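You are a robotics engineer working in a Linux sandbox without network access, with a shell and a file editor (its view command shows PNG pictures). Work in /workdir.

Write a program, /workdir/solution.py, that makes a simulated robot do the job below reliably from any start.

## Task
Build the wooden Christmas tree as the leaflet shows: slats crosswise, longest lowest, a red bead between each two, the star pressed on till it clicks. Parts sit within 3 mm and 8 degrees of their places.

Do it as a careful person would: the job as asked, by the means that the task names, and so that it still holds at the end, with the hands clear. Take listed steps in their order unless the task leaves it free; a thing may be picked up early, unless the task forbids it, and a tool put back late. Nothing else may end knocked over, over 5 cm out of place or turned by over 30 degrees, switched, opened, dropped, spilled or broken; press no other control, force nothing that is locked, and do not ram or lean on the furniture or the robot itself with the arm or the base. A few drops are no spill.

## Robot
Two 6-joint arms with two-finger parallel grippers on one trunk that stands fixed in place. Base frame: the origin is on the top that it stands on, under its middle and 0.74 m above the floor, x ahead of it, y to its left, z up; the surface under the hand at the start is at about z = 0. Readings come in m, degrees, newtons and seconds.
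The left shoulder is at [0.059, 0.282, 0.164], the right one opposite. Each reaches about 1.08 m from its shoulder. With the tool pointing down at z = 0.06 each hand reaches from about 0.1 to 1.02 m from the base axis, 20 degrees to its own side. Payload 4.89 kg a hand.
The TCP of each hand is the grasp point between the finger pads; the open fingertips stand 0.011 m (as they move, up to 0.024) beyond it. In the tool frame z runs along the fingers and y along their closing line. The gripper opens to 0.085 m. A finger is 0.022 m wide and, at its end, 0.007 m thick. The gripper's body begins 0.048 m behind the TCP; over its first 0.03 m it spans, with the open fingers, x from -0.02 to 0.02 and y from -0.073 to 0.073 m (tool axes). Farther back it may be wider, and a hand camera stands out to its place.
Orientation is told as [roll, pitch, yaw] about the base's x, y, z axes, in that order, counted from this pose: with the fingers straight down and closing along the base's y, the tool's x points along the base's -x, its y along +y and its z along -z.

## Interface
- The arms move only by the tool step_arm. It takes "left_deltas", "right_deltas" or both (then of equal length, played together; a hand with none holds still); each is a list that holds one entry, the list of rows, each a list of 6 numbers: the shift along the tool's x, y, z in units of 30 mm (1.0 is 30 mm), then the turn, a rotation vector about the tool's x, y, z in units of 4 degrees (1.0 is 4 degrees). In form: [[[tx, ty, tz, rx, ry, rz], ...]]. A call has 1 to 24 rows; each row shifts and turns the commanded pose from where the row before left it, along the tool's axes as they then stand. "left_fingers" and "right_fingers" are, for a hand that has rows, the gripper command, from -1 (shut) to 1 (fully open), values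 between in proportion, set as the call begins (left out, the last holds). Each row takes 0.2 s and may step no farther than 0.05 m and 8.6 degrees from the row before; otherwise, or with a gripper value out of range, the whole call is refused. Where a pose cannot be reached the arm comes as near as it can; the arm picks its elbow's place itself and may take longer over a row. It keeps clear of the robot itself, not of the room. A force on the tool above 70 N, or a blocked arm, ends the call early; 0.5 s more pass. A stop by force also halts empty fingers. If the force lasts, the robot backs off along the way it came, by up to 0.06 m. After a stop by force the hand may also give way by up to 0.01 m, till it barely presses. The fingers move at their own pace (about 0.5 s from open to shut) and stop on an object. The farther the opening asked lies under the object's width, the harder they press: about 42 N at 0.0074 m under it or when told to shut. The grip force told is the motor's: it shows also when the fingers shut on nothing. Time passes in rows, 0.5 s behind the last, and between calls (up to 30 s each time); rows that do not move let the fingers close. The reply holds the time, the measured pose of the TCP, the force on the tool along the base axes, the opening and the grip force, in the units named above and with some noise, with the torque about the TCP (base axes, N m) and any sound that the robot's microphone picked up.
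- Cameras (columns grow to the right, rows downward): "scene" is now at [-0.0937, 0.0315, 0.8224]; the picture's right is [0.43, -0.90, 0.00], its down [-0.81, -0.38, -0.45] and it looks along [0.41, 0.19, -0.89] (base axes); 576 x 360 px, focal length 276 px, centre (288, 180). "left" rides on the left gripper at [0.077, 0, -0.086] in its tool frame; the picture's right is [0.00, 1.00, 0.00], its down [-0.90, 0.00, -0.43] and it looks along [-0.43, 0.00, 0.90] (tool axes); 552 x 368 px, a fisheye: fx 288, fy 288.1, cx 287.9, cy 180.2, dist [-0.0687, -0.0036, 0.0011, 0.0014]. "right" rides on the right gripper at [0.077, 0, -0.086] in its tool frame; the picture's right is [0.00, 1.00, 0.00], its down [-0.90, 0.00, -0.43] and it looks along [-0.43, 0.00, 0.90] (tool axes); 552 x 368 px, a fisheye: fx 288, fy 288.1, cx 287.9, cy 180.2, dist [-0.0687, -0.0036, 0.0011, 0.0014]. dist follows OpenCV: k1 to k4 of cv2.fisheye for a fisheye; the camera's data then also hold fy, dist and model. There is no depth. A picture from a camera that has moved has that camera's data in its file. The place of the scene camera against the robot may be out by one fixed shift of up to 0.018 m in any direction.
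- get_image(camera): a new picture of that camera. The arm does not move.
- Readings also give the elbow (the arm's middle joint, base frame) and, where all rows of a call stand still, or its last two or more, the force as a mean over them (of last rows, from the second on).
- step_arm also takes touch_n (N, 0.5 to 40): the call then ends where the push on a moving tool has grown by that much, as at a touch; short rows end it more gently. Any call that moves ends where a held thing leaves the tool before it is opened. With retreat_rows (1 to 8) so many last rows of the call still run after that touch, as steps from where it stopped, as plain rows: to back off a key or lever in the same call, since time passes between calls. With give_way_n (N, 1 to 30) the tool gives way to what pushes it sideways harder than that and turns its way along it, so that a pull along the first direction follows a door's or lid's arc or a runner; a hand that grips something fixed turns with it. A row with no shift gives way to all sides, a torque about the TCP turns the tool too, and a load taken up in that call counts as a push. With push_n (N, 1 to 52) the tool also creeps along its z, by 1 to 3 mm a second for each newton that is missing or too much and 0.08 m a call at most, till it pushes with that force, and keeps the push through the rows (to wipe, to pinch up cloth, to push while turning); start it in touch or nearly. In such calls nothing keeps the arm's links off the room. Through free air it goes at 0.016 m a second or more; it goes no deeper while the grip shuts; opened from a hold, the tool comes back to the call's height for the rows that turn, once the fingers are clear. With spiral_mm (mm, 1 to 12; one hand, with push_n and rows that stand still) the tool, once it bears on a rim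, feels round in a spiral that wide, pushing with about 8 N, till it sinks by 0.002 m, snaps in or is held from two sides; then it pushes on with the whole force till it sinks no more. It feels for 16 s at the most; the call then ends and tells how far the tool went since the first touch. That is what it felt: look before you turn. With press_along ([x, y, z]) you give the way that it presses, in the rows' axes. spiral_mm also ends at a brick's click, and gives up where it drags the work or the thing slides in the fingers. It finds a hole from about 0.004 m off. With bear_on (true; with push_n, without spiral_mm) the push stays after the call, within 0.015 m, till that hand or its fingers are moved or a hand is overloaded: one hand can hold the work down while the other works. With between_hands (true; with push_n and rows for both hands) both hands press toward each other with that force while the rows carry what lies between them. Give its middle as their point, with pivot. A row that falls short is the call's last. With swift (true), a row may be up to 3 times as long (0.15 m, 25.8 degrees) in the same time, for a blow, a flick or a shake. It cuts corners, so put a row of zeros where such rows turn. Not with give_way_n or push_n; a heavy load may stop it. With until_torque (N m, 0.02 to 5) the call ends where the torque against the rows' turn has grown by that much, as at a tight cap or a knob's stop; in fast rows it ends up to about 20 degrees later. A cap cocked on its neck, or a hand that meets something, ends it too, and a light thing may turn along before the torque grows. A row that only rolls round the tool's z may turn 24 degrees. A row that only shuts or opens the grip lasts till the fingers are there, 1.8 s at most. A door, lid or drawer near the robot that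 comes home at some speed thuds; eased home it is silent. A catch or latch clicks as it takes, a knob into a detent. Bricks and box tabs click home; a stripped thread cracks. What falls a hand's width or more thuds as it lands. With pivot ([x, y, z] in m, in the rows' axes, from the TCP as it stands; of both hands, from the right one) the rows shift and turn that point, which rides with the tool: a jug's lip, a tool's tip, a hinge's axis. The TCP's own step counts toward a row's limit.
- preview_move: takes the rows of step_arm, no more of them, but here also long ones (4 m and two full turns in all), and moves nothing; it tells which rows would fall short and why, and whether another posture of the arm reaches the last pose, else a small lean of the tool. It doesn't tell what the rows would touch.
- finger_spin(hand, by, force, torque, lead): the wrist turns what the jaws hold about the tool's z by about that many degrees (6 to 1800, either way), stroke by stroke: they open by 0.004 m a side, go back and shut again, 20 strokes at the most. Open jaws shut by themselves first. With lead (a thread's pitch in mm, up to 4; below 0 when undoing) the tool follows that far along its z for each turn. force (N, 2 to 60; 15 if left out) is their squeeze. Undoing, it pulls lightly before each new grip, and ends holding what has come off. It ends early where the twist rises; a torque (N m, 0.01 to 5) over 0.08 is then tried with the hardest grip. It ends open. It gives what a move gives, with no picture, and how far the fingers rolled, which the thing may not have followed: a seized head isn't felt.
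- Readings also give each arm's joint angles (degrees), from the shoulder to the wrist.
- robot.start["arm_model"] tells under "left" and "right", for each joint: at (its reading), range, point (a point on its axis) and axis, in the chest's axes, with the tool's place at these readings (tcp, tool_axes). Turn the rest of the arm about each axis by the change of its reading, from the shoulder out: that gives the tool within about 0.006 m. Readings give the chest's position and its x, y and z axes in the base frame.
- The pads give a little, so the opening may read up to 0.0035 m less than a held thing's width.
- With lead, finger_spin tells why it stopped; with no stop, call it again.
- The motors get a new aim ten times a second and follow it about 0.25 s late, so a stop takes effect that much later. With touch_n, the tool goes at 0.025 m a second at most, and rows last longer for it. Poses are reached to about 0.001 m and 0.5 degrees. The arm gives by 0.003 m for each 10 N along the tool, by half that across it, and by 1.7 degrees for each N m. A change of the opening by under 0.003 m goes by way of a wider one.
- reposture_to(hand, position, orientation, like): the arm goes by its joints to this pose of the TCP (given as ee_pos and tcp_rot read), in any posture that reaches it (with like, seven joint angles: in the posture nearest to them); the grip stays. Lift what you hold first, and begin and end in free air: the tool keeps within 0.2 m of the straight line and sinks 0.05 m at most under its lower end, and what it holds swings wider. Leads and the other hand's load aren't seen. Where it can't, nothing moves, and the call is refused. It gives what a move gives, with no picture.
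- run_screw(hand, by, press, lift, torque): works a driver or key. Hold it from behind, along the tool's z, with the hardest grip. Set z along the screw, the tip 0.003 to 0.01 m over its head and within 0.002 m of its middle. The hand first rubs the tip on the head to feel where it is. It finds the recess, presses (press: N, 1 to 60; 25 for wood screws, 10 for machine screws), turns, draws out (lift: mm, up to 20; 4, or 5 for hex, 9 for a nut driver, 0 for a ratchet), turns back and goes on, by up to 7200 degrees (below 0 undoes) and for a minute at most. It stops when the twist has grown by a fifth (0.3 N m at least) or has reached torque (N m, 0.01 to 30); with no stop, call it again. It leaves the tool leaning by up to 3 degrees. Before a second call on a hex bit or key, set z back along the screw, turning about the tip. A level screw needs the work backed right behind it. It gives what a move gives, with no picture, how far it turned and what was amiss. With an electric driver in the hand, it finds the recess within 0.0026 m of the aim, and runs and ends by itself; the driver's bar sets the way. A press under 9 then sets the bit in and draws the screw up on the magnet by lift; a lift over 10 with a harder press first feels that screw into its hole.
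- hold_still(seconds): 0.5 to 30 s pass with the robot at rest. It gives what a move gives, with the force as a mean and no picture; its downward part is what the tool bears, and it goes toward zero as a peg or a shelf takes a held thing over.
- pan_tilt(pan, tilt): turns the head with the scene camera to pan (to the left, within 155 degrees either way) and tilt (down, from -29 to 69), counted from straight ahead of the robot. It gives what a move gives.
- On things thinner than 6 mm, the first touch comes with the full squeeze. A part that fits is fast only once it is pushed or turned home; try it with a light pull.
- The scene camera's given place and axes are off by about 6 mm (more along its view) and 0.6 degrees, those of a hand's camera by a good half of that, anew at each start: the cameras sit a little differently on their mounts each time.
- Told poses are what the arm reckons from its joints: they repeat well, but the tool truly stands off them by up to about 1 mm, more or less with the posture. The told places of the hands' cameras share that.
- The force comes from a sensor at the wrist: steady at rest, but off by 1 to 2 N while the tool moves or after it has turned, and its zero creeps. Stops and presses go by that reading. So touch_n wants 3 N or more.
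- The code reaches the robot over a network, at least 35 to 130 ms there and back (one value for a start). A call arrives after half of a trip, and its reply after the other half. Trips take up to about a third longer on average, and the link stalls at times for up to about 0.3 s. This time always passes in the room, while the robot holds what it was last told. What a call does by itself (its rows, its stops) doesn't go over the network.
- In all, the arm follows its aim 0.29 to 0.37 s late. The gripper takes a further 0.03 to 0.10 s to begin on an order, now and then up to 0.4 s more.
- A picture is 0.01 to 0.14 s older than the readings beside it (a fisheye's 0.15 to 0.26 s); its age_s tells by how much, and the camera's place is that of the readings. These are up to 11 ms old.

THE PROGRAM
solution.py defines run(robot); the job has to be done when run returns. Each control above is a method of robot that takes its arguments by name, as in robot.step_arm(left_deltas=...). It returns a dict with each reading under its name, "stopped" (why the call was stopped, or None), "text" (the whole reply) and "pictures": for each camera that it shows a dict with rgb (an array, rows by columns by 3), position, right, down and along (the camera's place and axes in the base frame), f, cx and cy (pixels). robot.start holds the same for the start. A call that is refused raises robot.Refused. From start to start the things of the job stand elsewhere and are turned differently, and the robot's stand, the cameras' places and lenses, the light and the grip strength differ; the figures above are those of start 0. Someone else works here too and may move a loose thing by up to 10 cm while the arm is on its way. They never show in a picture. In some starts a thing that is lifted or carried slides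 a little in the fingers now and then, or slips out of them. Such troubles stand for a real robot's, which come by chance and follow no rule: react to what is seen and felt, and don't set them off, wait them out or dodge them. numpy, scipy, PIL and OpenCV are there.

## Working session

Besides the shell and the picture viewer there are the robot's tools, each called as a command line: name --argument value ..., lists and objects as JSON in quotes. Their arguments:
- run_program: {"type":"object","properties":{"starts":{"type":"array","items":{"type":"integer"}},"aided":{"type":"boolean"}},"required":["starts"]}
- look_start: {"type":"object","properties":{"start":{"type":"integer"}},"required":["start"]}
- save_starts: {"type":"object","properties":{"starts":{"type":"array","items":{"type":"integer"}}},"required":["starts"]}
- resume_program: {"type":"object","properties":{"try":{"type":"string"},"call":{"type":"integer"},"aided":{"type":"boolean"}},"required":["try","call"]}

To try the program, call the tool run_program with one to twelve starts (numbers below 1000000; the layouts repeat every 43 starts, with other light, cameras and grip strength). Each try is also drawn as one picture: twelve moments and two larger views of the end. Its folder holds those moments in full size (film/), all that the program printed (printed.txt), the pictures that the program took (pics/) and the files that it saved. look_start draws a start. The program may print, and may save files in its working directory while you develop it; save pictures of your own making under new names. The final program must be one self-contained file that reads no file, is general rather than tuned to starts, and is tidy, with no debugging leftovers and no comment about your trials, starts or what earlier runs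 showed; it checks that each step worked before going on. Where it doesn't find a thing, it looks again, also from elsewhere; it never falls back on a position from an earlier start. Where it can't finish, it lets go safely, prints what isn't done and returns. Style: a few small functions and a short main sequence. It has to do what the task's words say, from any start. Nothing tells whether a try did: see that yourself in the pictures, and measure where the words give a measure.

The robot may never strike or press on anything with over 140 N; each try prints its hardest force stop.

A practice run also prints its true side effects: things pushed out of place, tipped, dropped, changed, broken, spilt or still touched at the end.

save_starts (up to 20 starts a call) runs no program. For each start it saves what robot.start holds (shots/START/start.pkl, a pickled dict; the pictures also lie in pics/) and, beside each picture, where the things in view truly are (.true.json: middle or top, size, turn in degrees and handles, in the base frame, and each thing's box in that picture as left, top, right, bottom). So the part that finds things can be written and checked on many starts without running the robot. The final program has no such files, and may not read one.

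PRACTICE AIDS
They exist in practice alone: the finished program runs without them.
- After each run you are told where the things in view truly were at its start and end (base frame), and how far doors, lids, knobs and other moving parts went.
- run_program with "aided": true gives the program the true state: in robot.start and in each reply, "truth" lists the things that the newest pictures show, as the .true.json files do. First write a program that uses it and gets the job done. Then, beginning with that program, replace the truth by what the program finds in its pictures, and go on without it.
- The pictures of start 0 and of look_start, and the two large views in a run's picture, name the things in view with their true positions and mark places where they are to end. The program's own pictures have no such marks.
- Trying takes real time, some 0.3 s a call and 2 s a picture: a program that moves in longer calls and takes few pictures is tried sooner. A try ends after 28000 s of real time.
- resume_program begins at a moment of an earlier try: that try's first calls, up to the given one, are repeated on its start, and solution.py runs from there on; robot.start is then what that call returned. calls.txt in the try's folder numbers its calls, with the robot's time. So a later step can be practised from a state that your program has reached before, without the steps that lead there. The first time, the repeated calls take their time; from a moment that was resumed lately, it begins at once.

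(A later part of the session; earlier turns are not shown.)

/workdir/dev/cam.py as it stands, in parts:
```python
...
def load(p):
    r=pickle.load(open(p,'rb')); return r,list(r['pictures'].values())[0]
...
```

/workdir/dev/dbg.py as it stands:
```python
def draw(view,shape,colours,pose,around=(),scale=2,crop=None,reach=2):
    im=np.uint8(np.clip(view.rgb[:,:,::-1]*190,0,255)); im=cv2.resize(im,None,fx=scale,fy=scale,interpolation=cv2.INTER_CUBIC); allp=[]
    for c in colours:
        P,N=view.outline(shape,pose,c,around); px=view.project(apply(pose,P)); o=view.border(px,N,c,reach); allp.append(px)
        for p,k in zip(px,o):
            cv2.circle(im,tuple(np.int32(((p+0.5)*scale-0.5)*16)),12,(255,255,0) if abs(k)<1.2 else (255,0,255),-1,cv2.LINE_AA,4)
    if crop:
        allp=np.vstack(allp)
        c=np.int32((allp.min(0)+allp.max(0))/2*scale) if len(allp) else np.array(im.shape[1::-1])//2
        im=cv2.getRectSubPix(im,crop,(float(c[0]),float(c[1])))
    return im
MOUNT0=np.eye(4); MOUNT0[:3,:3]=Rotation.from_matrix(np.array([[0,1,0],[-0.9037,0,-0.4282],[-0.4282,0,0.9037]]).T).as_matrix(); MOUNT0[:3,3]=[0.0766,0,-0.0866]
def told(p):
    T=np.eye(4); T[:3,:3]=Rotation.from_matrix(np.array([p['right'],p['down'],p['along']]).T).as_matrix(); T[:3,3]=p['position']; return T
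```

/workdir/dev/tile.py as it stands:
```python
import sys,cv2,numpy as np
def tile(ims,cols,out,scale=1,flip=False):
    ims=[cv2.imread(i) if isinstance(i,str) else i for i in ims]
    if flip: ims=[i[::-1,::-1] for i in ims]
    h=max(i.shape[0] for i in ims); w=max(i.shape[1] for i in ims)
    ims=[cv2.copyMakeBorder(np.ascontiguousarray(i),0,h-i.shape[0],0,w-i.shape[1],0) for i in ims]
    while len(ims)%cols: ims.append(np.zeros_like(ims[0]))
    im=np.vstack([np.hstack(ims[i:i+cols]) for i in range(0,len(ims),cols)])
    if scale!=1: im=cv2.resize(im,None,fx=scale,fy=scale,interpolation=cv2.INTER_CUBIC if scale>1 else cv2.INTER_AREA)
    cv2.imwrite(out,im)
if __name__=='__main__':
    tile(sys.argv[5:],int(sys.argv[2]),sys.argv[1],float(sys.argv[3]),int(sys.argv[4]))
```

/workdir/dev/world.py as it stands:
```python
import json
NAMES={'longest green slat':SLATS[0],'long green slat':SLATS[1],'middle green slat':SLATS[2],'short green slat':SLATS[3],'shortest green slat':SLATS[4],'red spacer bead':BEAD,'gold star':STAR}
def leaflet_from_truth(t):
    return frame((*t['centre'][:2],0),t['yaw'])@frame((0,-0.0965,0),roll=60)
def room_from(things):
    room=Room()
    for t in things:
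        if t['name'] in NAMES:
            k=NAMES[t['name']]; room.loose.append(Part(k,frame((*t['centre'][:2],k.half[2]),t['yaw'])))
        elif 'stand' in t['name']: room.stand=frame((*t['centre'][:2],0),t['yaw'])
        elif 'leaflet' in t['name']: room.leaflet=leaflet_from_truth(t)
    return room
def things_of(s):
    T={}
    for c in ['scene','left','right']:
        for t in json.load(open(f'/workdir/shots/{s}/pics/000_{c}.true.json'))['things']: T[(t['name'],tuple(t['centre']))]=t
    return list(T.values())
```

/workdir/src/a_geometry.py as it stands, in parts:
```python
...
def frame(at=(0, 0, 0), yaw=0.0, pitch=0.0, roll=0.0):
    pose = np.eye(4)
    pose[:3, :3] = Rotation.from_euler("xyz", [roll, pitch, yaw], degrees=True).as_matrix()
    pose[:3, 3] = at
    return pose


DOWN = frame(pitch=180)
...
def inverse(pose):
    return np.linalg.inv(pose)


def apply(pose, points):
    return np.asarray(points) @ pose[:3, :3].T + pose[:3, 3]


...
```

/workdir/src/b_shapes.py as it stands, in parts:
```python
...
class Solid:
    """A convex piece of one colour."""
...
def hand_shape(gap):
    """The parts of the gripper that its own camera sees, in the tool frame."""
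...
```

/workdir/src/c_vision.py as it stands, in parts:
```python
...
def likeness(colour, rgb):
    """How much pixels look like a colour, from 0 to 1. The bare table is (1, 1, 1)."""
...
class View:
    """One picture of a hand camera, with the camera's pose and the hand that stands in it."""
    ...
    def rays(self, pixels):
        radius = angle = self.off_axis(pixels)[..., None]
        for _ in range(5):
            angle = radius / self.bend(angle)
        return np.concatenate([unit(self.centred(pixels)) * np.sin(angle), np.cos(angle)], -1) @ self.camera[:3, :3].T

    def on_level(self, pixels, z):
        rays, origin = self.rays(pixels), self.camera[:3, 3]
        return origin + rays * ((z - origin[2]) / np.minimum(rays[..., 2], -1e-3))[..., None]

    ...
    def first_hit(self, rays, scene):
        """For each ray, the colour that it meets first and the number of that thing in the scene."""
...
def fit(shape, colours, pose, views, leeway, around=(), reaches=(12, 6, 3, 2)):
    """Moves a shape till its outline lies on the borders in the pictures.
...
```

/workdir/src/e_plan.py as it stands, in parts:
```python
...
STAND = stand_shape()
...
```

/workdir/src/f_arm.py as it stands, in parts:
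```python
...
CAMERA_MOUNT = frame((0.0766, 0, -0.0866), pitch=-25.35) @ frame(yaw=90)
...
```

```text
     29.9 l n=22 {} pos [0.4202, 0.2003, 0.4007] rot [0.1, 0.0, 14.9] F [-0.3, 0.5, -0.6] M [-0.06, -0.02, 0.0] gap 0.0852 gf 0.1  {"left joints allow a turn about the tool's z of": [200.0, -140.0]}
     32.0 l n=7 {} pos [0.3299, 0.2602, 0.4008] rot [-0.4, 10.0, 14.9] F [0.9, -0.1, -0.5] M [0.03, 0.12, 0.01] gap 0.0852 gf 0.0  {"left joints allow a turn about the tool's z of": [190.0, -150.0]}
     34.6 l n=9 {} pos [0.3599, 0.4195, 0.4004] rot [-0.2, 9.8, 0.1] F [-0.4, -0.5, -0.7] M [0.09, -0.04, 0.01] gap 0.0852 gf 0.1  {"left joints allow a turn about the tool's z of": [150.0, -190.0]}

start 7: the program ran to its end; ended at 35 s after 17 calls; force stops 0; side effects: none; picture: runs/007_start7/film.png
truly, at the start (base frame, m): log tree stand middle [0.26, 0.157, 0.114], turned -87.0 degrees; longest green slat middle [0.424, 0.434, 0.007], turned -92.0 degrees; red spacer bead middle [0.299, 0.012, 0.011], turned -54.0 degrees; long green slat middle [0.243, 0.394, 0.007], turned 75.0 degrees; red spacer bead middle [0.199, -0.072, 0.011], turned 57.0 degrees; middle green slat middle [0.351, 0.364, 0.007], turned -98.0 degrees; red spacer bead middle [0.375, 0.005, 0.011], turned -84.0 degrees; short green slat middle [0.575, 0.013, 0.007], turned -57.0 degrees; red spacer bead middle [0.265, -0.06, 0.011], turned -65.0 degrees; shortest green slat middle [0.454, -0.125, 0.007], turned -106.0 degrees; gold star middle [0.349, -0.157, 0.04], turned -107.0 degrees; slat tree leaflet middle [0.594, 0.417, 0.133], turned -92.0 degrees
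truly, at the end (base frame, m): log tree stand middle [0.26, 0.157, 0.114], turned -87.0 degrees; longest green slat middle [0.424, 0.434, 0.007], turned -92.0 degrees; red spacer bead middle [0.299, 0.012, 0.011], turned -54.0 degrees; long green slat middle [0.243, 0.394, 0.007], turned 75.0 degrees; red spacer bead middle [0.199, -0.072, 0.011], turned 57.0 degrees; middle green slat middle [0.351, 0.364, 0.007], turned -98.0 degrees; red spacer bead middle [0.375, 0.005, 0.011], turned -84.0 degrees; short green slat middle [0.575, 0.013, 0.007], turned -57.0 degrees; red spacer bead middle [0.265, -0.06, 0.011], turned -65.0 degrees; shortest green slat middle [0.454, -0.125, 0.007], turned -106.0 degrees; gold star middle [0.349, -0.157, 0.04], turned -107.0 degrees; slat tree leaflet middle [0.594, 0.417, 0.133], turned -92.0 degrees
      1.6 l n=4 {} pos [0.5597, 0.2505, 0.42] rot [0.0, -0.1, 0.0] F [-0.3, 0.4, -0.1] M [-0.05, -0.03, 0.0] gap 0.0852 gf 0.0  {"left joints allow a turn about the tool's z of": [180.0, -170.0]}
      3.2 r n=4 {} pos [0.505, -0.2429, 0.4201] rot [0.0, -0.1, -0.1] F [0.1, -0.9, 0.4] M [0.13, 0.02, -0.01] gap 0.0852 gf 0.0  {"right joints allow a turn about the tool's z of": [170.0, -180.0]}
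      8.1 l n=20 {} pos [0.469, 0.2871, 0.773] rot [0.0, -60.0, -0.1] F [-1.8, 1.6, 1.2] M [-0.22, 0.11, -0.26] gap 0.0852 gf 0.0  {"left joints allow a turn about the tool's z of": [170.0, -170.0]}
      9.7 r n=4 {} pos [0.3793, -0.25, 0.4003] rot [0.1, 9.7, -0.1] F [0.1, -0.2, 0.0] M [0.03, 0.03, 0.0] gap 0.0852 gf 0.0  {"right joints allow a turn about the tool's z of": [170.0, -180.0]}
     12.4 r n=9 {} pos [0.3198, -0.1, 0.3997] rot [0.0, 9.7, -0.1] F [-0.1, 0.2, 0.3] M [-0.02, -0.02, 0.0] gap 0.0852 gf 0.0  {"right joints allow a turn about the tool's z of": [140.0, -200.0]}
     15.4 r n=10 {} pos [0.3596, 0.0602, 0.4001] rot [-0.1, 9.9, 14.9] F [-0.5, 0.1, -0.3] M [0.0, -0.07, -0.01] gap 0.0852 gf 0.1  {"right joints allow a turn about the tool's z of": [140.0, -200.0]}
     21.2 r n=24 {} pos [0.4884, -0.1865, 0.5994] rot [0.1, -34.0, 5.5] F [0.5, -1.1, -0.6] M [0.12, 0.04, 0.08] gap 0.0852 gf 0.1  {"right joints allow a turn about the tool's z of": [160.0, -180.0]}
     24.7 r n=14 {} pos [0.4698, -0.2858, 0.7732] rot [0.0, -60.0, 0.0] F [1.1, -1.3, -0.7] M [0.06, 0.03, 0.15] gap 0.0852 gf 0.2  {"right joints allow a turn about the tool's z of": [170.0, -170.0]}
     29.9 l n=22 {} pos [0.4193, 0.201, 0.4003] rot [0.0, 0.2, 15.1] F [0.0, -0.1, 0.5] M [0.01, 0.01, -0.01] gap 0.0852 gf 0.1  {"left joints allow a turn about the tool's z of": [200.0, -140.0]}
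     32.3 l n=7 {} pos [0.3292, 0.2605, 0.4002] rot [-0.1, 9.9, 15.0] F [0.6, -0.9, -0.1] M [0.15, 0.08, -0.03] gap 0.0852 gf 0.1  {"left joints allow a turn about the tool's z of": [190.0, -150.0]}
     35.1 l n=9 {} pos [0.3591, 0.4204, 0.4] rot [-0.3, 10.1, -0.1] F [0.4, -0.5, 0.0] M [0.09, 0.03, 0.0] gap 0.0852 gf 0.1  {"left joints allow a turn about the tool's z of": [150.0, -190.0]}

start 8: the program ran to its end; ended at 38 s after 18 calls; force stops 0; side effects: none; picture: runs/007_start8/film.png
truly, at the start (base frame, m): log tree stand middle [0.338, 0.075, 0.114], turned -91.0 degrees; longest green slat middle [0.394, 0.306, 0.007], turned -89.0 degrees; red spacer bead middle [0.177, -0.028, 0.011], turned 98.0 degrees; long green slat middle [0.111, 0.251, 0.007], turned -69.0 degrees; red spacer bead middle [0.137, -0.094, 0.011], turned -80.0 degrees; middle green slat middle [0.253, 0.298, 0.007], turned 61.0 degrees; red spacer bead middle [0.285, -0.054, 0.011], turned -127.0 degrees; short green slat middle [0.507, -0.033, 0.007], turned -65.0 degrees; red spacer bead middle [0.358, -0.094, 0.011], turned -167.0 degrees; shortest green slat middle [0.477, -0.186, 0.007], turned -69.0 degrees; gold star middle [0.148, -0.167, 0.04], turned -94.0 degrees; slat tree leaflet middle [0.562, 0.266, 0.133], turned -93.0 degrees
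truly, at the end (base frame, m): log tree stand middle [0.338, 0.075, 0.114], turned -91.0 degrees; longest green slat middle [0.394, 0.306, 0.007], turned -89.0 degrees; red spacer bead middle [0.177, -0.028, 0.011], turned 98.0 degrees; long green slat middle [0.111, 0.251, 0.007], turned -69.0 degrees; red spacer bead middle [0.137, -0.094, 0.011], turned -80.0 degrees; middle green slat middle [0.253, 0.298, 0.007], turned 61.0 degrees; red spacer bead middle [0.285, -0.054, 0.011], turned -127.0 degrees; short green slat middle [0.507, -0.033, 0.007], turned -65.0 degrees; red spacer bead middle [0.358, -0.094, 0.011], turned -167.0 degrees; shortest green slat middle [0.477, -0.186, 0.007], turned -69.0 degrees; gold star middle [0.148, -0.167, 0.04], turned -94.0 degrees; slat tree leaflet middle [0.562, 0.266, 0.133], turned -93.0 degrees
      1.8 l n=5 {} pos [0.5382, 0.1608, 0.4191] rot [0.0, -0.1, 0.1] F [-0.1, -1.0, -0.6] M [0.13, 0.0, 0.0] gap 0.0853 gf 0.0  {"left joints allow a turn about the tool's z of": [190.0, -160.0]}
      3.6 r n=5 {} pos [0.4641, -0.3148, 0.4195] rot [0.0, -0.1, 0.0] F [0.2, 0.1, -0.9] M [-0.03, 0.05, -0.02] gap 0.0853 gf 0.0  {"right joints allow a turn about the tool's z of": [180.0, -170.0]}
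      9.3 l n=24 {} pos [0.4754, 0.2838, 0.7545] rot [0.1, -57.5, -0.1] F [0.3, -0.3, 2.1] M [0.0, 0.26, 0.05] gap 0.0853 gf 0.1  {"left joints allow a turn about the tool's z of": [170.0, -170.0]}
     10.3 l n=1 {} pos [0.4691, 0.2863, 0.7728] rot [0.3, -60.1, -0.2] F [0.5, 0.1, 2.3] M [-0.02, 0.3, 0.02] gap 0.0853 gf 0.1  {"left joints allow a turn about the tool's z of": [170.0, -170.0]}
     12.4 r n=6 {} pos [0.38, -0.2497, 0.4] rot [-0.1, 9.9, 0.0] F [-0.3, -0.1, -0.5] M [0.03, -0.04, -0.02] gap 0.0853 gf 0.1  {"right joints allow a turn about the tool's z of": [170.0, -180.0]}
     15.3 r n=9 {} pos [0.3201, -0.0995, 0.4] rot [-0.2, 9.9, 0.0] F [0.4, -0.3, 0.0] M [0.04, 0.05, -0.03] gap 0.0853 gf 0.1  {"right joints allow a turn about the tool's z of": [140.0, -200.0]}
     18.3 r n=10 {} pos [0.36, 0.0607, 0.4004] rot [-0.2, 9.9, 14.8] F [-0.6, -0.1, -0.6] M [-0.01, -0.09, 0.0] gap 0.0853 gf 0.0  {"right joints allow a turn about the tool's z of": [140.0, -200.0]}
     24.1 r n=24 {} pos [0.4882, -0.1862, 0.5993] rot [-0.1, -34.1, 5.8] F [0.8, -0.4, -0.3] M [0.06, 0.11, 0.08] gap 0.0853 gf 0.1  {"right joints allow a turn about the tool's z of": [160.0, -180.0]}
     27.8 r n=14 {} pos [0.4703, -0.2857, 0.7731] rot [-0.5, -59.8, 0.4] F [1.4, -0.5, 0.1] M [0.07, 0.18, 0.13] gap 0.0853 gf 0.1  {"right joints allow a turn about the tool's z of": [170.0, -170.0]}
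     33.0 l n=22 {} pos [0.4194, 0.2001, 0.3999] rot [0.0, 0.0, 15.0] F [-0.9, -0.2, 0.2] M [0.03, -0.11, 0.0] gap 0.0853 gf 0.0  {"left joints allow a turn about the tool's z of": [200.0, -140.0]}
     35.5 l n=7 {} pos [0.33, 0.2596, 0.4002] rot [-0.3, 10.0, 15.0] F [-0.4, -0.5, -0.2] M [0.09, -0.04, -0.04] gap 0.0853 gf 0.0  {"left joints allow a turn about the tool's z of": [190.0, -150.0]}
     38.2 l n=9 {} pos [0.3597, 0.4196, 0.4] rot [0.0, 10.2, 0.1] F [-0.1, -1.2, -1.2] M [0.17, 0.02, -0.05] gap 0.0853 gf 0.0  {"left joints allow a turn about the tool's z of": [150.0, -190.0]}

start 9: the program ran to its end; ended at 35 s after 17 calls; force stops 0; side effects: none; picture: runs/007_start9/film.png
truly, at the start (base frame, m): log tree stand middle [0.387, 0.12, 0.114], turned -4.0 degrees; longest green slat middle [0.451, 0.385, 0.007], turned -94.0 degrees; red spacer bead middle [0.233, 0.014, 0.011], turned -67.0 degrees; long green slat middle [0.204, 0.283, 0.007], turned -75.0 degrees; red spacer bead middle [0.228, -0.097, 0.011], turned 30.0 degrees; middle green slat middle [0.35, 0.346, 0.007], turned -82.0 degrees; red spacer bead middle [0.376, -0.003, 0.011], turned -82.0 degrees; short green slat middle [0.458, -0.077, 0.007], turned -88.0 degrees; red spacer bead middle [0.32, -0.025, 0.011], turned -21.0 degrees; shortest green slat middle [0.55, -0.196, 0.007], turned -53.0 degrees; gold star middle [0.331, -0.218, 0.04], turned -58.0 degrees; slat tree leaflet middle [0.637, 0.365, 0.133], turned -89.0 degrees
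truly, at the end (base frame, m): log tree stand middle [0.387, 0.12, 0.114], turned -4.0 degrees; longest green slat middle [0.451, 0.385, 0.007], turned -94.0 degrees; red spacer bead middle [0.233, 0.014, 0.011], turned -67.0 degrees; long green slat middle [0.204, 0.283, 0.007], turned -75.0 degrees; red spacer bead middle [0.228, -0.097, 0.011], turned 30.0 degrees; middle green slat middle [0.35, 0.346, 0.007], turned -82.0 degrees; red spacer bead middle [0.376, -0.003, 0.011], turned -82.0 degrees; short green slat middle [0.458, -0.077, 0.007], turned -88.0 degrees; red spacer bead middle [0.32, -0.025, 0.011], turned -21.0 degrees; shortest green slat middle [0.55, -0.196, 0.007], turned -53.0 degrees; gold star middle [0.331, -0.218, 0.04], turned -58.0 degrees; slat tree leaflet middle [0.637, 0.365, 0.133], turned -89.0 degrees
      1.3 l n=3 {} pos [0.5749, 0.2309, 0.4201] rot [0.0, -0.1, 0.0] F [-0.2, -0.1, -1.3] M [0.0, -0.02, 0.01] gap 0.0851 gf 0.1  {"left joints allow a turn about the tool's z of": [180.0, -170.0]}
      3.0 r n=5 {} pos [0.6174, -0.3125, 0.42] rot [0.0, -0.1, 0.0] F [0.2, 0.3, -0.4] M [-0.05, 0.02, -0.02] gap 0.0851 gf 0.0  {"right joints allow a turn about the tool's z of": [170.0, -170.0]}
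      8.1 l n=22 {} pos [0.469, 0.2862, 0.7731] rot [-0.3, -59.9, 0.1] F [3.1, 0.0, 1.0] M [0.07, 0.32, 0.06] gap 0.0851 gf 0.1  {"left joints allow a turn about the tool's z of": [170.0, -170.0]}
     10.9 r n=10 {} pos [0.3798, -0.25, 0.4004] rot [0.0, 10.0, -0.1] F [0.6, -0.1, 0.2] M [0.03, 0.09, -0.02] gap 0.0851 gf 0.0  {"right joints allow a turn about the tool's z of": [170.0, -180.0]}
     13.5 r n=9 {} pos [0.3203, -0.0993, 0.4003] rot [-0.1, 9.9, -0.1] F [0.4, -0.2, 0.0] M [0.03, 0.07, -0.02] gap 0.0851 gf 0.0  {"right joints allow a turn about the tool's z of": [140.0, -200.0]}
     16.2 r n=10 {} pos [0.3599, 0.06, 0.3999] rot [-0.2, 10.1, 15.1] F [1.0, -0.6, -0.2] M [0.09, 0.12, -0.05] gap 0.0851 gf 0.1  {"right joints allow a turn about the tool's z of": [140.0, -200.0]}
     21.8 r n=24 {} pos [0.4885, -0.1862, 0.5994] rot [0.3, -34.1, 5.3] F [1.0, 1.5, -1.3] M [-0.2, -0.02, -0.09] gap 0.0851 gf 0.1  {"right joints allow a turn about the tool's z of": [160.0, -180.0]}
     25.3 r n=14 {} pos [0.47, -0.2854, 0.7731] rot [0.1, -59.7, 0.0] F [-0.1, 2.0, -2.3] M [-0.2, -0.33, -0.23] gap 0.0851 gf 0.0  {"right joints allow a turn about the tool's z of": [170.0, -170.0]}
     30.4 l n=22 {} pos [0.4192, 0.2, 0.3998] rot [0.2, -0.1, 14.9] F [-0.4, 1.0, 0.2] M [-0.15, -0.04, 0.03] gap 0.0851 gf 0.0  {"left joints allow a turn about the tool's z of": [200.0, -140.0]}
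     32.5 l n=7 {} pos [0.3297, 0.2602, 0.3997] rot [-0.4, 10.0, 14.9] F [-1.1, 0.9, -0.3] M [-0.14, -0.14, 0.03] gap 0.0851 gf 0.0  {"left joints allow a turn about the tool's z of": [190.0, -150.0]}
     35.1 l n=9 {} pos [0.3597, 0.4203, 0.3997] rot [-0.1, 10.0, 0.0] F [-0.3, 0.3, -0.6] M [-0.05, -0.02, 0.01] gap 0.0851 gf 0.1  {"left joints allow a turn about the tool's z of": [150.0, -190.0]}

start 10: the program ran to its end; ended at 34 s after 17 calls; force stops 0; side effects: none; picture: runs/007_start10/film.png
truly, at the start (base frame, m): log tree stand middle [0.313, 0.128, 0.114], turned 106.0 degrees; longest green slat middle [0.436, 0.4, 0.007], turned -96.0 degrees; red spacer bead middle [0.159, 0.058, 0.011], turned -88.0 degrees; long green slat middle [0.228, 0.381, 0.007], turned -103.0 degrees; red spacer bead middle [0.302, -0.085, 0.011], turned -92.0 degrees; middle green slat middle [0.325, 0.448, 0.007], turned -86.0 degrees; red spacer bead middle [0.475, 0.017, 0.011], turned -78.0 degrees; short green slat middle [0.588, 0.041, 0.007], turned -71.0 degrees; red spacer bead middle [0.395, -0.023, 0.011], turned -115.0 degrees; shortest green slat middle [0.56, -0.112, 0.007], turned 121.0 degrees; gold star middle [0.314, -0.168, 0.04], turned -91.0 degrees; slat tree leaflet middle [0.637, 0.381, 0.133], turned -87.0 degrees
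truly, at the end (base frame, m): log tree stand middle [0.313, 0.128, 0.114], turned 106.0 degrees; longest green slat middle [0.436, 0.4, 0.007], turned -96.0 degrees; red spacer bead middle [0.159, 0.058, 0.011], turned -88.0 degrees; long green slat middle [0.228, 0.381, 0.007], turned -103.0 degrees; red spacer bead middle [0.302, -0.085, 0.011], turned -92.0 degrees; middle green slat middle [0.325, 0.448, 0.007], turned -86.0 degrees; red spacer bead middle [0.475, 0.017, 0.011], turned -78.0 degrees; short green slat middle [0.588, 0.041, 0.007], turned -71.0 degrees; red spacer bead middle [0.395, -0.023, 0.011], turned -115.0 degrees; shortest green slat middle [0.56, -0.112, 0.007], turned 121.0 degrees; gold star middle [0.314, -0.168, 0.04], turned -91.0 degrees; slat tree leaflet middle [0.637, 0.381, 0.133], turned -87.0 degrees
      1.3 l n=3 {} pos [0.535, 0.2861, 0.4197] rot [0.0, -0.1, 0.0] F [0.2, -0.6, -0.3] M [0.08, 0.04, -0.01] gap 0.0852 gf 0.2  {"left joints allow a turn about the tool's z of": [170.0, -170.0]}
      2.7 r n=3 {} pos [0.5671, -0.2558, 0.4204] rot [0.0, -0.1, 0.0] F [-0.2, -0.5, -0.3] M [0.08, -0.03, -0.01] gap 0.0852 gf 0.0  {"right joints allow a turn about the tool's z of": [170.0, -170.0]}
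      7.1 l n=18 {} pos [0.4701, 0.2864, 0.7736] rot [0.5, -60.1, -0.4] F [0.0, 0.3, 1.5] M [-0.04, 0.17, -0.06] gap 0.0852 gf 0.0  {"left joints allow a turn about the tool's z of": [170.0, -170.0]}
      9.2 r n=7 {} pos [0.3797, -0.2499, 0.3999] rot [-0.1, 9.8, -0.1] F [-0.6, -0.2, 0.1] M [0.01, -0.07, -0.01] gap 0.0852 gf 0.0  {"right joints allow a turn about the tool's z of": [170.0, -180.0]}
     11.9 r n=9 {} pos [0.3204, -0.0993, 0.4] rot [-0.2, 9.8, -0.1] F [-0.5, 0.1, 0.6] M [-0.02, -0.09, 0.01] gap 0.0852 gf 0.1  {"right joints allow a turn about the tool's z of": [140.0, -200.0]}
     14.8 r n=10 {} pos [0.3601, 0.0599, 0.3999] rot [-0.1, 9.8, 15.0] F [-0.2, -0.2, 0.0] M [0.03, -0.05, 0.0] gap 0.0852 gf 0.1  {"right joints allow a turn about the tool's z of": [140.0, -200.0]}
     20.4 r n=24 {} pos [0.488, -0.1861, 0.5994] rot [0.0, -34.1, 5.7] F [-0.3, 0.6, -1.5] M [-0.04, -0.16, -0.05] gap 0.0852 gf 0.2  {"right joints allow a turn about the tool's z of": [160.0, -180.0]}
     23.9 r n=14 {} pos [0.4712, -0.2857, 0.7729] rot [0.3, -59.9, -0.3] F [-0.2, 0.6, -2.1] M [-0.02, -0.27, -0.09] gap 0.0852 gf 0.1  {"right joints allow a turn about the tool's z of": [170.0, -170.0]}
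     29.2 l n=22 {} pos [0.4195, 0.2001, 0.401] rot [0.0, 0.1, 14.8] F [-0.3, 0.6, -0.2] M [-0.07, -0.03, 0.01] gap 0.0852 gf 0.0  {"left joints allow a turn about the tool's z of": [200.0, -140.0]}
     31.5 l n=7 {} pos [0.3297, 0.2604, 0.4013] rot [-0.3, 9.9, 14.8] F [0.1, 0.4, -0.7] M [-0.04, 0.04, 0.02] gap 0.0852 gf 0.2  {"left joints allow a turn about the tool's z of": [190.0, -150.0]}
     34.1 l n=9 {} pos [0.3605, 0.42, 0.4005] rot [0.0, 10.1, 0.1] F [0.9, 0.1, 0.5] M [-0.01, 0.1, 0.02] gap 0.0852 gf 0.1  {"left joints allow a turn about the tool's z of": [150.0, -190.0]}

start 11: the program ran to its end; ended at 38 s after 17 calls; force stops 0; side effects: none; picture: runs/007_start11/film.png
truly, at the start (base frame, m): log tree stand middle [0.311, 0.202, 0.114], turned -11.0 degrees; longest green slat middle [0.431, 0.436, 0.007], turned -83.0 degrees; red spacer bead middle [0.147, 0.1, 0.011], turned -84.0 degrees; long green slat middle [0.224, 0.427, 0.007], turned -59.0 degrees; red spacer bead middle [0.156, 0.025, 0.011], turned -94.0 degrees; middle green slat middle [0.362, 0.42, 0.007], turned -90.0 degrees; red spacer bead middle [0.253, -0.012, 0.011], turned -81.0 degrees; short green slat middle [0.487, -0.045, 0.007], turned -114.0 degrees; red spacer bead middle [0.313, -0.044, 0.011], turned 26.0 degrees; shortest green slat middle [0.522, -0.24, 0.007], turned 100.0 degrees; gold star middle [0.41, -0.197, 0.04], turned -54.0 degrees; slat tree leaflet middle [0.598, 0.284, 0.133], turned -91.0 degrees
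truly, at the end (base frame, m): log tree stand middle [0.311, 0.202, 0.114], turned -11.0 degrees; longest green slat middle [0.431, 0.436, 0.007], turned -83.0 degrees; red spacer bead middle [0.147, 0.1, 0.011], turned -84.0 degrees; long green slat middle [0.224, 0.427, 0.007], turned -59.0 degrees; red spacer bead middle [0.156, 0.025, 0.011], turned -94.0 degrees; middle green slat middle [0.362, 0.42, 0.007], turned -90.0 degrees; red spacer bead middle [0.253, -0.012, 0.011], turned -81.0 degrees; short green slat middle [0.487, -0.045, 0.007], turned -114.0 degrees; red spacer bead middle [0.313, -0.044, 0.011], turned 26.0 degrees; shortest green slat middle [0.522, -0.24, 0.007], turned 100.0 degrees; gold star middle [0.41, -0.197, 0.04], turned -54.0 degrees; slat tree leaflet middle [0.598, 0.284, 0.133], turned -91.0 degrees
      1.6 l n=4 {} pos [0.6437, 0.3597, 0.4202] rot [0.0, 0.0, 0.0] F [0.3, -0.3, -0.5] M [0.05, 0.05, -0.01] gap 0.0851 gf 0.0  {"left joints allow a turn about the tool's z of": [160.0, -180.0]}
      3.2 r n=4 {} pos [0.5915, -0.1337, 0.4196] rot [0.0, 0.0, 0.0] F [0.5, 0.1, -0.8] M [0.0, 0.06, 0.0] gap 0.0851 gf 0.1  {"right joints allow a turn about the tool's z of": [160.0, -190.0]}
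      8.6 l n=23 {} pos [0.4691, 0.2857, 0.7726] rot [0.3, -60.0, -0.1] F [-0.4, -0.6, 0.9] M [0.03, 0.05, 0.03] gap 0.0851 gf 0.0  {"left joints allow a turn about the tool's z of": [170.0, -170.0]}
     11.8 r n=12 {} pos [0.3804, -0.2506, 0.3989] rot [0.0, 9.8, 0.0] F [0.3, -0.2, -0.6] M [0.02, 0.06, 0.0] gap 0.0851 gf 0.1  {"right joints allow a turn about the tool's z of": [170.0, -180.0]}
     14.6 r n=9 {} pos [0.3201, -0.1008, 0.3996] rot [-0.2, 9.8, 0.0] F [-0.1, -0.5, -0.7] M [0.07, 0.01, -0.01] gap 0.0851 gf 0.1  {"right joints allow a turn about the tool's z of": [140.0, -200.0]}
     17.6 r n=10 {} pos [0.3599, 0.0595, 0.399] rot [-0.3, 9.9, 15.1] F [-0.4, -0.3, -0.2] M [0.05, -0.06, -0.02] gap 0.0851 gf 0.1  {"right joints allow a turn about the tool's z of": [140.0, -200.0]}
     23.4 r n=24 {} pos [0.488, -0.1869, 0.5992] rot [0.0, -34.3, 5.7] F [1.1, 1.2, -0.8] M [-0.11, 0.08, -0.1] gap 0.0851 gf 0.0  {"right joints allow a turn about the tool's z of": [160.0, -180.0]}
     27.0 r n=14 {} pos [0.4699, -0.2865, 0.7722] rot [-0.1, -59.8, 0.3] F [2.5, 1.5, -1.0] M [-0.09, 0.05, -0.22] gap 0.0851 gf 0.1  {"right joints allow a turn about the tool's z of": [170.0, -170.0]}
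     32.2 l n=22 {} pos [0.4193, 0.2003, 0.4001] rot [-0.1, -0.1, 15.0] F [1.5, 0.1, -0.9] M [-0.01, 0.23, 0.01] gap 0.0851 gf 0.1  {"left joints allow a turn about the tool's z of": [200.0, -140.0]}
     34.6 l n=7 {} pos [0.3293, 0.2596, 0.4003] rot [-0.1, 9.9, 15.0] F [0.4, 0.3, -0.7] M [-0.04, 0.09, 0.0] gap 0.0851 gf 0.0  {"left joints allow a turn about the tool's z of": [190.0, -150.0]}
     37.4 l n=9 {} pos [0.3593, 0.4194, 0.4] rot [0.0, 10.0, 0.1] F [0.7, -0.8, -1.0] M [0.11, 0.12, -0.01] gap 0.0851 gf 0.1  {"left joints allow a turn about the tool's z of": [150.0, -190.0]}

start 12: the program ran to its end; ended at 35 s after 17 calls; force stops 0; side effects: none; picture: runs/007_start12/film.png
truly, at the start (base frame, m): log tree stand middle [0.348, 0.15, 0.114], turned -102.0 degrees; longest green slat middle [0.425, 0.386, 0.007], turned -94.0 degrees; red spacer bead middle [0.184, 0.031, 0.011], turned -104.0 degrees; long green slat middle [0.209, 0.376, 0.007], turned -130.0 degrees; red spacer bead middle [0.193, -0.083, 0.011], turned -78.0 degrees; middle green slat middle [0.337, 0.37, 0.007], turned -88.0 degrees; red spacer bead middle [0.29, -0.004, 0.011], turned -58.0 degrees; short green slat middle [0.516, 0.015, 0.007], turned -59.0 degrees; red spacer bead middle [0.313, -0.123, 0.011], turned 117.0 degrees; shortest green slat middle [0.551, -0.179, 0.007], turned -102.0 degrees; gold star middle [0.387, -0.236, 0.04], turned -105.0 degrees; slat tree leaflet middle [0.611, 0.335, 0.133], turned -98.0 degrees
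truly, at the end (base frame, m): log tree stand middle [0.348, 0.15, 0.114], turned -102.0 degrees; longest green slat middle [0.425, 0.386, 0.007], turned -94.0 degrees; red spacer bead middle [0.184, 0.031, 0.011], turned -104.0 degrees; long green slat middle [0.209, 0.376, 0.007], turned -130.0 degrees; red spacer bead middle [0.193, -0.083, 0.011], turned -78.0 degrees; middle green slat middle [0.337, 0.37, 0.007], turned -88.0 degrees; red spacer bead middle [0.29, -0.004, 0.011], turned -58.0 degrees; short green slat middle [0.516, 0.015, 0.007], turned -59.0 degrees; red spacer bead middle [0.313, -0.123, 0.011], turned 117.0 degrees; shortest green slat middle [0.551, -0.179, 0.007], turned -102.0 degrees; gold star middle [0.387, -0.236, 0.04], turned -105.0 degrees; slat tree leaflet middle [0.611, 0.335, 0.133], turned -98.0 degrees
      1.3 l n=3 {} pos [0.5065, 0.2402, 0.4202] rot [0.0, 0.0, 0.0] F [0.0, 0.1, 0.2] M [-0.02, 0.0, 0.01] gap 0.0851 gf 0.0  {"left joints allow a turn about the tool's z of": [180.0, -170.0]}
      3.1 r n=5 {} pos [0.6301, -0.2625, 0.42] rot [0.0, -0.1, 0.0] F [-0.1, 0.3, 0.5] M [-0.06, 0.0, 0.0] gap 0.0851 gf 0.1  {"right joints allow a turn about the tool's z of": [170.0, -170.0]}
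      7.8 l n=20 {} pos [0.4696, 0.2858, 0.773] rot [-0.1, -60.1, 0.1] F [3.5, 3.0, -1.1] M [-0.2, 0.14, -0.35] gap 0.0851 gf 0.1  {"left joints allow a turn about the tool's z of": [170.0, -170.0]}
     10.4 r n=9 {} pos [0.3793, -0.25, 0.3998] rot [-0.1, 9.9, -0.1] F [0.4, -0.7, 0.6] M [0.11, 0.04, 0.0] gap 0.0851 gf 0.0  {"right joints allow a turn about the tool's z of": [170.0, -180.0]}
     13.1 r n=9 {} pos [0.3194, -0.0995, 0.4] rot [-0.2, 9.9, -0.1] F [-0.6, 0.2, -0.1] M [-0.05, -0.08, -0.01] gap 0.0851 gf 0.1  {"right joints allow a turn about the tool's z of": [140.0, -200.0]}
     15.9 r n=10 {} pos [0.36, 0.06, 0.3998] rot [-0.1, 10.0, 14.9] F [1.0, -0.6, 0.1] M [0.09, 0.12, -0.03] gap 0.0851 gf 0.0  {"right joints allow a turn about the tool's z of": [140.0, -200.0]}
     21.6 r n=24 {} pos [0.488, -0.1866, 0.5991] rot [-0.2, -34.3, 5.8] F [0.7, -0.2, 0.6] M [0.01, 0.1, 0.02] gap 0.0851 gf 0.1  {"right joints allow a turn about the tool's z of": [160.0, -180.0]}
     25.2 r n=14 {} pos [0.4699, -0.2857, 0.773] rot [0.3, -59.7, 0.0] F [0.1, -1.3, -0.4] M [0.1, -0.08, 0.2] gap 0.0851 gf 0.1  {"right joints allow a turn about the tool's z of": [170.0, -170.0]}
     30.3 l n=22 {} pos [0.4198, 0.2004, 0.4004] rot [-0.1, 0.0, 15.0] F [-0.2, 1.1, 0.3] M [-0.18, -0.01, 0.01] gap 0.0851 gf 0.0  {"left joints allow a turn about the tool's z of": [200.0, -140.0]}
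     32.6 l n=7 {} pos [0.33, 0.2597, 0.4004] rot [0.0, 9.8, 15.0] F [-0.1, 0.6, -0.2] M [-0.1, 0.01, 0.05] gap 0.0851 gf 0.0  {"left joints allow a turn about the tool's z of": [190.0, -150.0]}
     35.2 l n=9 {} pos [0.3595, 0.4199, 0.4004] rot [-0.4, 10.2, 0.1] F [-0.5, 0.1, -0.3] M [-0.01, -0.09, 0.02] gap 0.0851 gf 0.0  {"left joints allow a turn about the tool's z of": [150.0, -190.0]}
```

```bash
cd /workdir && cat > dev/load.py <<'E'
import sys,glob,pickle,time,os; sys.path.insert(0,'/workdir/dev')
for f in sorted(glob.glob('/workdir/src/[a-y]_*.py'))+['/workdir/dev/world.py','/workdir/dev/dbg.py']: exec(compile(open(f).read(),f,'exec'))
from tile import tile
np.set_printoptions(suppress=True,precision=2,linewidth=200)
def raw(run,n): return pickle.load(open(glob.glob(f'/workdir/runs/{run}/v{n:03d}*.pkl')[0],'rb'))
def tcp(d): return frame(d['pos'],*d['rot'][::-1])@DOWN
E
python - <<'E'
exec(open('/workdir/dev/load.py').read())
ims=[]
for s in [0,2,3,4,5,6,7,8,9,10,11,12]:
    for n in (2,5): ims.append(raw(f'007_start{s}',n)['picture']['rgb'][:,:,::-1])
tile(ims,4,'/workdir/dev/a.png',0.8)
E
```

```text
(no output)
```

View /workdir/dev/a.png

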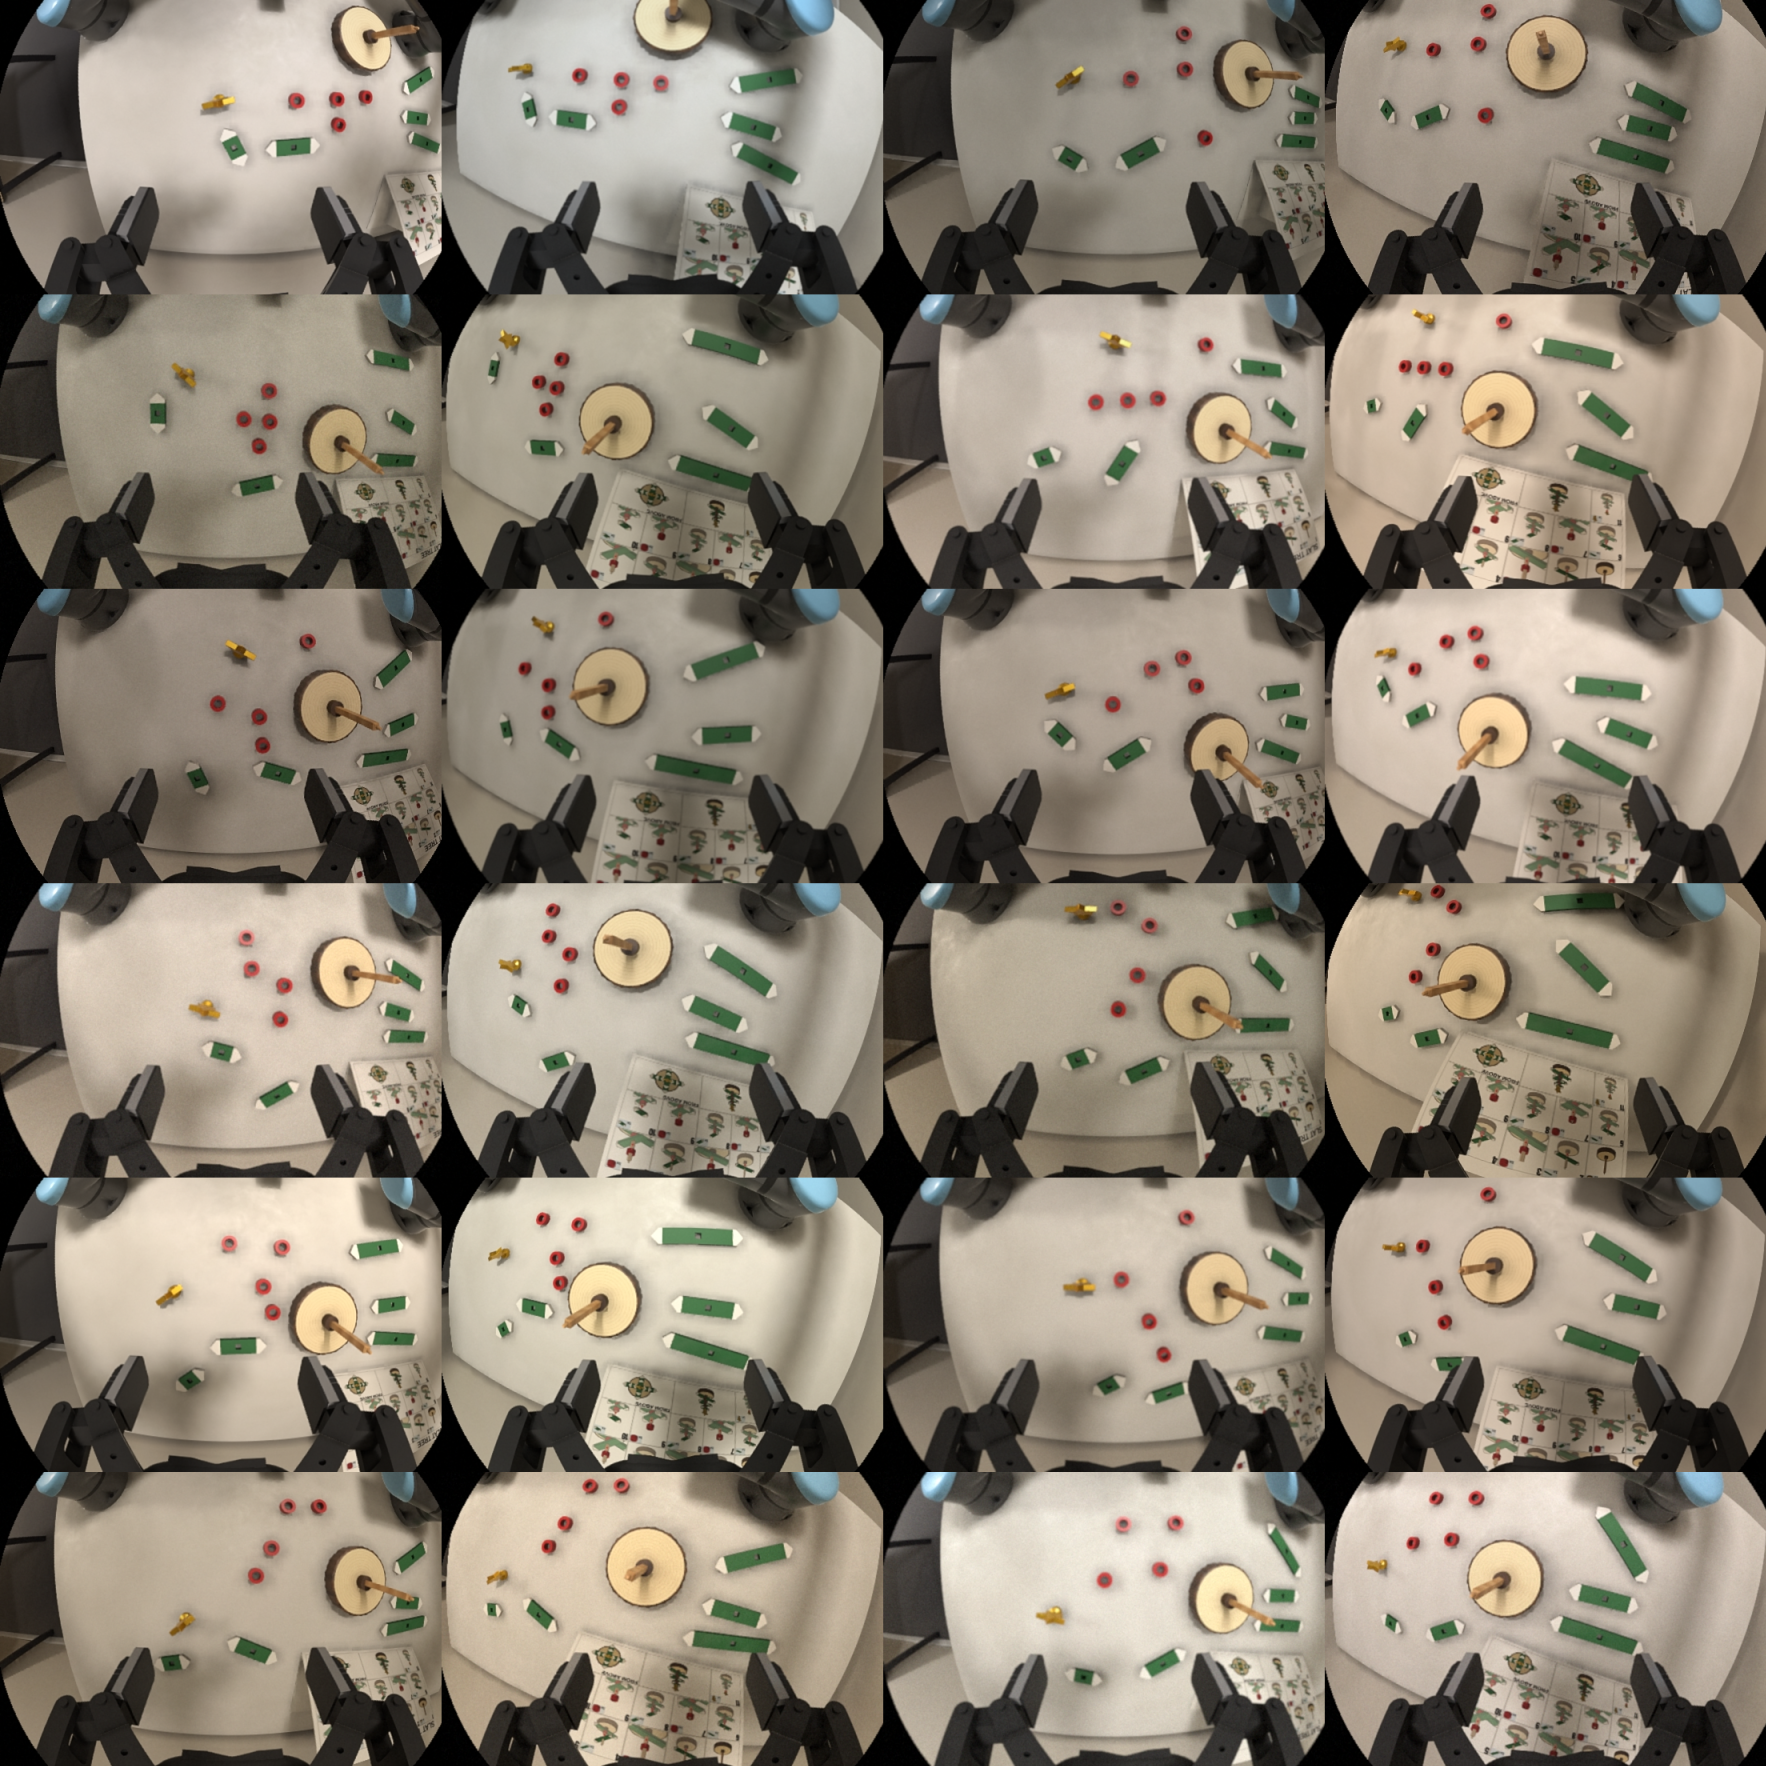

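```bash
cd /workdir && cat >> dev/load.py <<'E'
def white_of(p): return np.median(p['rgb'][60:300,200:380].reshape(-1,3),axis=0)
def calib(pics,gap,white):
    hs=[Solid(k.colour,apply(inverse(CAMERA_MOUNT),k.corners)) for k in hand_shape(round(gap,4))]
    T,q=fit(hs,['pad'],CAMERA_MOUNT,[View(p,CAMERA_MOUNT,([],np.eye(4)),white) for p in pics],[.002]*3+[.3]*3,reaches=(20,10,5,3,2))
    return CAMERA_MOUNT@inverse(T)@CAMERA_MOUNT,q
_c={}
def cams(run):
    if run not in _c:
        ds=[pickle.load(open(f,'rb')) for f in sorted(glob.glob(f'/workdir/runs/{run}/v*survey.pkl'))[:6]]; r={}
        for h in('left','right'):
            P=[d for d in ds if d['hand']==h]; w=white_of(P[0]['picture']); r[h]=(calib([p['picture'] for p in P[:2]],P[0]['gap'],w)[0],w)
        _c[run]=r
    return _c[run]
def view(run,n,cal=True):
    d=raw(run,n); m,w=cams(run)[d['hand']]
    v=View(d['picture'],tcp(d)@(m if cal else CAMERA_MOUNT),(hand_shape(round(d['gap'],4)),tcp(d)),w); v.d=d; return v
def surveys(run,cal=True): return [view(run,n+1,cal) for n in range(min(6,len(glob.glob(f'/workdir/runs/{run}/v*survey.pkl'))))]
def truth_room(vs): return room_from(list({(t['name'],tuple(t['centre'])):t for v in vs for t in v.d['truth']}.values()))
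RUNS=[f'007_start{s}' for s in [0,2,3,4,5,6,7,8,9,10,11,12]]+['006_start1']
E
cat > dev/p1.py <<'E'
exec(open('/workdir/dev/load.py').read())
S={}
for run in RUNS:
    vs=surveys(run); room=truth_room(vs)
    scene=[(STAND,room.stand)]+[(p.kind.shape,p.pose) for p in room.loose]
    for v in vs[1::3]:
        px=np.stack(np.meshgrid(np.arange(0,552),np.arange(0,260)),-1).astype(float)
        col,_=v.first_hit(v.rays(px.reshape(-1,2)),scene+[v.hand]); col=col.reshape(260,552)
        tab=v.on_level(px,0); col[(col=='')&(tab[...,0]>0.15)&(tab[...,0]<0.45)&(abs(tab[...,1])<0.55)]='table'
        for c in ('green','red','gold','log','post','bark','white','table','pad'):
            m=cv2.erode(np.uint8((col==c)&(v.lit[:260]>0)),np.ones((3,3)))>0
            S.setdefault(c,[]).append(v.rgb[:260][m])
for c,L in S.items():
    A=np.vstack(L); r,g,b=(A+0.02).T
    print(c.ljust(6),'g',np.percentile(g,[2,20,50,80,98]),'r/g',np.percentile(r/g,[2,20,50,80,98]),'g/b',np.percentile(g/b,[2,20,50,80,98]),{k:round(float(likeness(k,A).mean()),2) for k in('green','red','gold','post','log')})
    if c in('log','post','table'): print('   medians r/b',np.array([np.median((a[:,0]+.02)/(a[:,2]+.02)) for a in L if len(a)]))
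E
OMP_NUM_THREADS=1 python dev/p1.py
```

```text
green  g [0.34 0.5  0.59 0.69 0.81] r/g [0.53 0.56 0.59 0.65 0.89] g/b [1.08 1.34 1.45 1.51 1.63] {'green': 0.95, 'red': 0.0, 'gold': 0.0, 'post': 0.0, 'log': 0.0}
red    g [0.14 0.28 0.37 0.49 0.73] r/g [1.05 1.55 2.14 2.74 3.54] g/b [0.93 0.95 0.97 1.   1.08] {'green': 0.0, 'red': 0.82, 'gold': 0.0, 'post': 0.07, 'log': 0.01}
gold   g [0.4  0.55 0.69 0.88 1.3 ] r/g [1.01 1.18 1.25 1.31 1.42] g/b [1.11 1.71 2.34 3.08 4.97] {'green': 0.0, 'red': 0.0, 'gold': 0.71, 'post': 0.75, 'log': 0.63}
log    g [0.66 1.05 1.18 1.34 1.52] r/g [1.03 1.05 1.07 1.08 1.11] g/b [1.13 1.15 1.17 1.2  1.25] {'green': 0.0, 'red': 0.0, 'gold': 0.0, 'post': 0.0, 'log': 0.67}
   medians r/b [1.21 1.2  1.28 1.25 1.3  1.24 1.26 1.22 1.3  1.25 1.31 1.24 1.26 1.25 1.29 1.25 1.27 1.23 1.28 1.25 1.27 1.23 1.23 1.21 1.29 1.21]
post   g [0.46 0.58 0.67 0.8  1.01] r/g [1.13 1.23 1.27 1.31 1.36] g/b [1.19 1.33 1.4  1.48 1.58] {'green': 0.0, 'red': 0.0, 'gold': 0.0, 'post': 0.64, 'log': 0.58}
   medians r/b [1.79 1.78 1.9  1.63 1.9  1.7  1.83 1.75 1.99 1.8  1.89 1.71 1.85 1.7  1.88 1.88 1.84 1.74 1.86 1.78 1.88 1.6  1.78 1.65 1.76 1.57]
bark   g [0.25 0.31 0.37 0.46 0.67] r/g [1.09 1.14 1.18 1.23 1.3 ] g/b [1.04 1.1  1.14 1.19 1.37] {'green': 0.0, 'red': 0.0, 'gold': 0.0, 'post': 0.05, 'log': 0.26}
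white  g [0.66 1.01 1.17 1.37 1.59] r/g [0.9  0.98 0.99 1.   1.02] g/b [0.96 0.98 1.   1.01 1.08] {'green': 0.01, 'red': 0.0, 'gold': 0.0, 'post': 0.0, 'log': 0.0}
table  g [0.77 0.98 1.08 1.22 1.45] r/g [0.97 0.99 1.   1.   1.02] g/b [0.95 0.97 0.99 1.   1.02] {'green': 0.0, 'red': 0.0, 'gold': 0.0, 'post': 0.0, 'log': 0.0}
   medians r/b [0.99 0.99 0.99 0.98 0.99 0.94 0.99 0.96 1.   0.96 1.   0.94 0.99 0.99 0.99 0.96 0.99 0.96 0.99 0.97 0.99 0.97 0.99 0.97 0.99 0.93]
pad    g [0.21 0.25 0.29 0.62 0.83] r/g [0.95 0.98 1.   1.03 1.06] g/b [0.92 0.96 1.   1.03 1.09] {'green': 0.0, 'red': 0.0, 'gold': 0.0, 'post': 0.0, 'log': 0.0}
```

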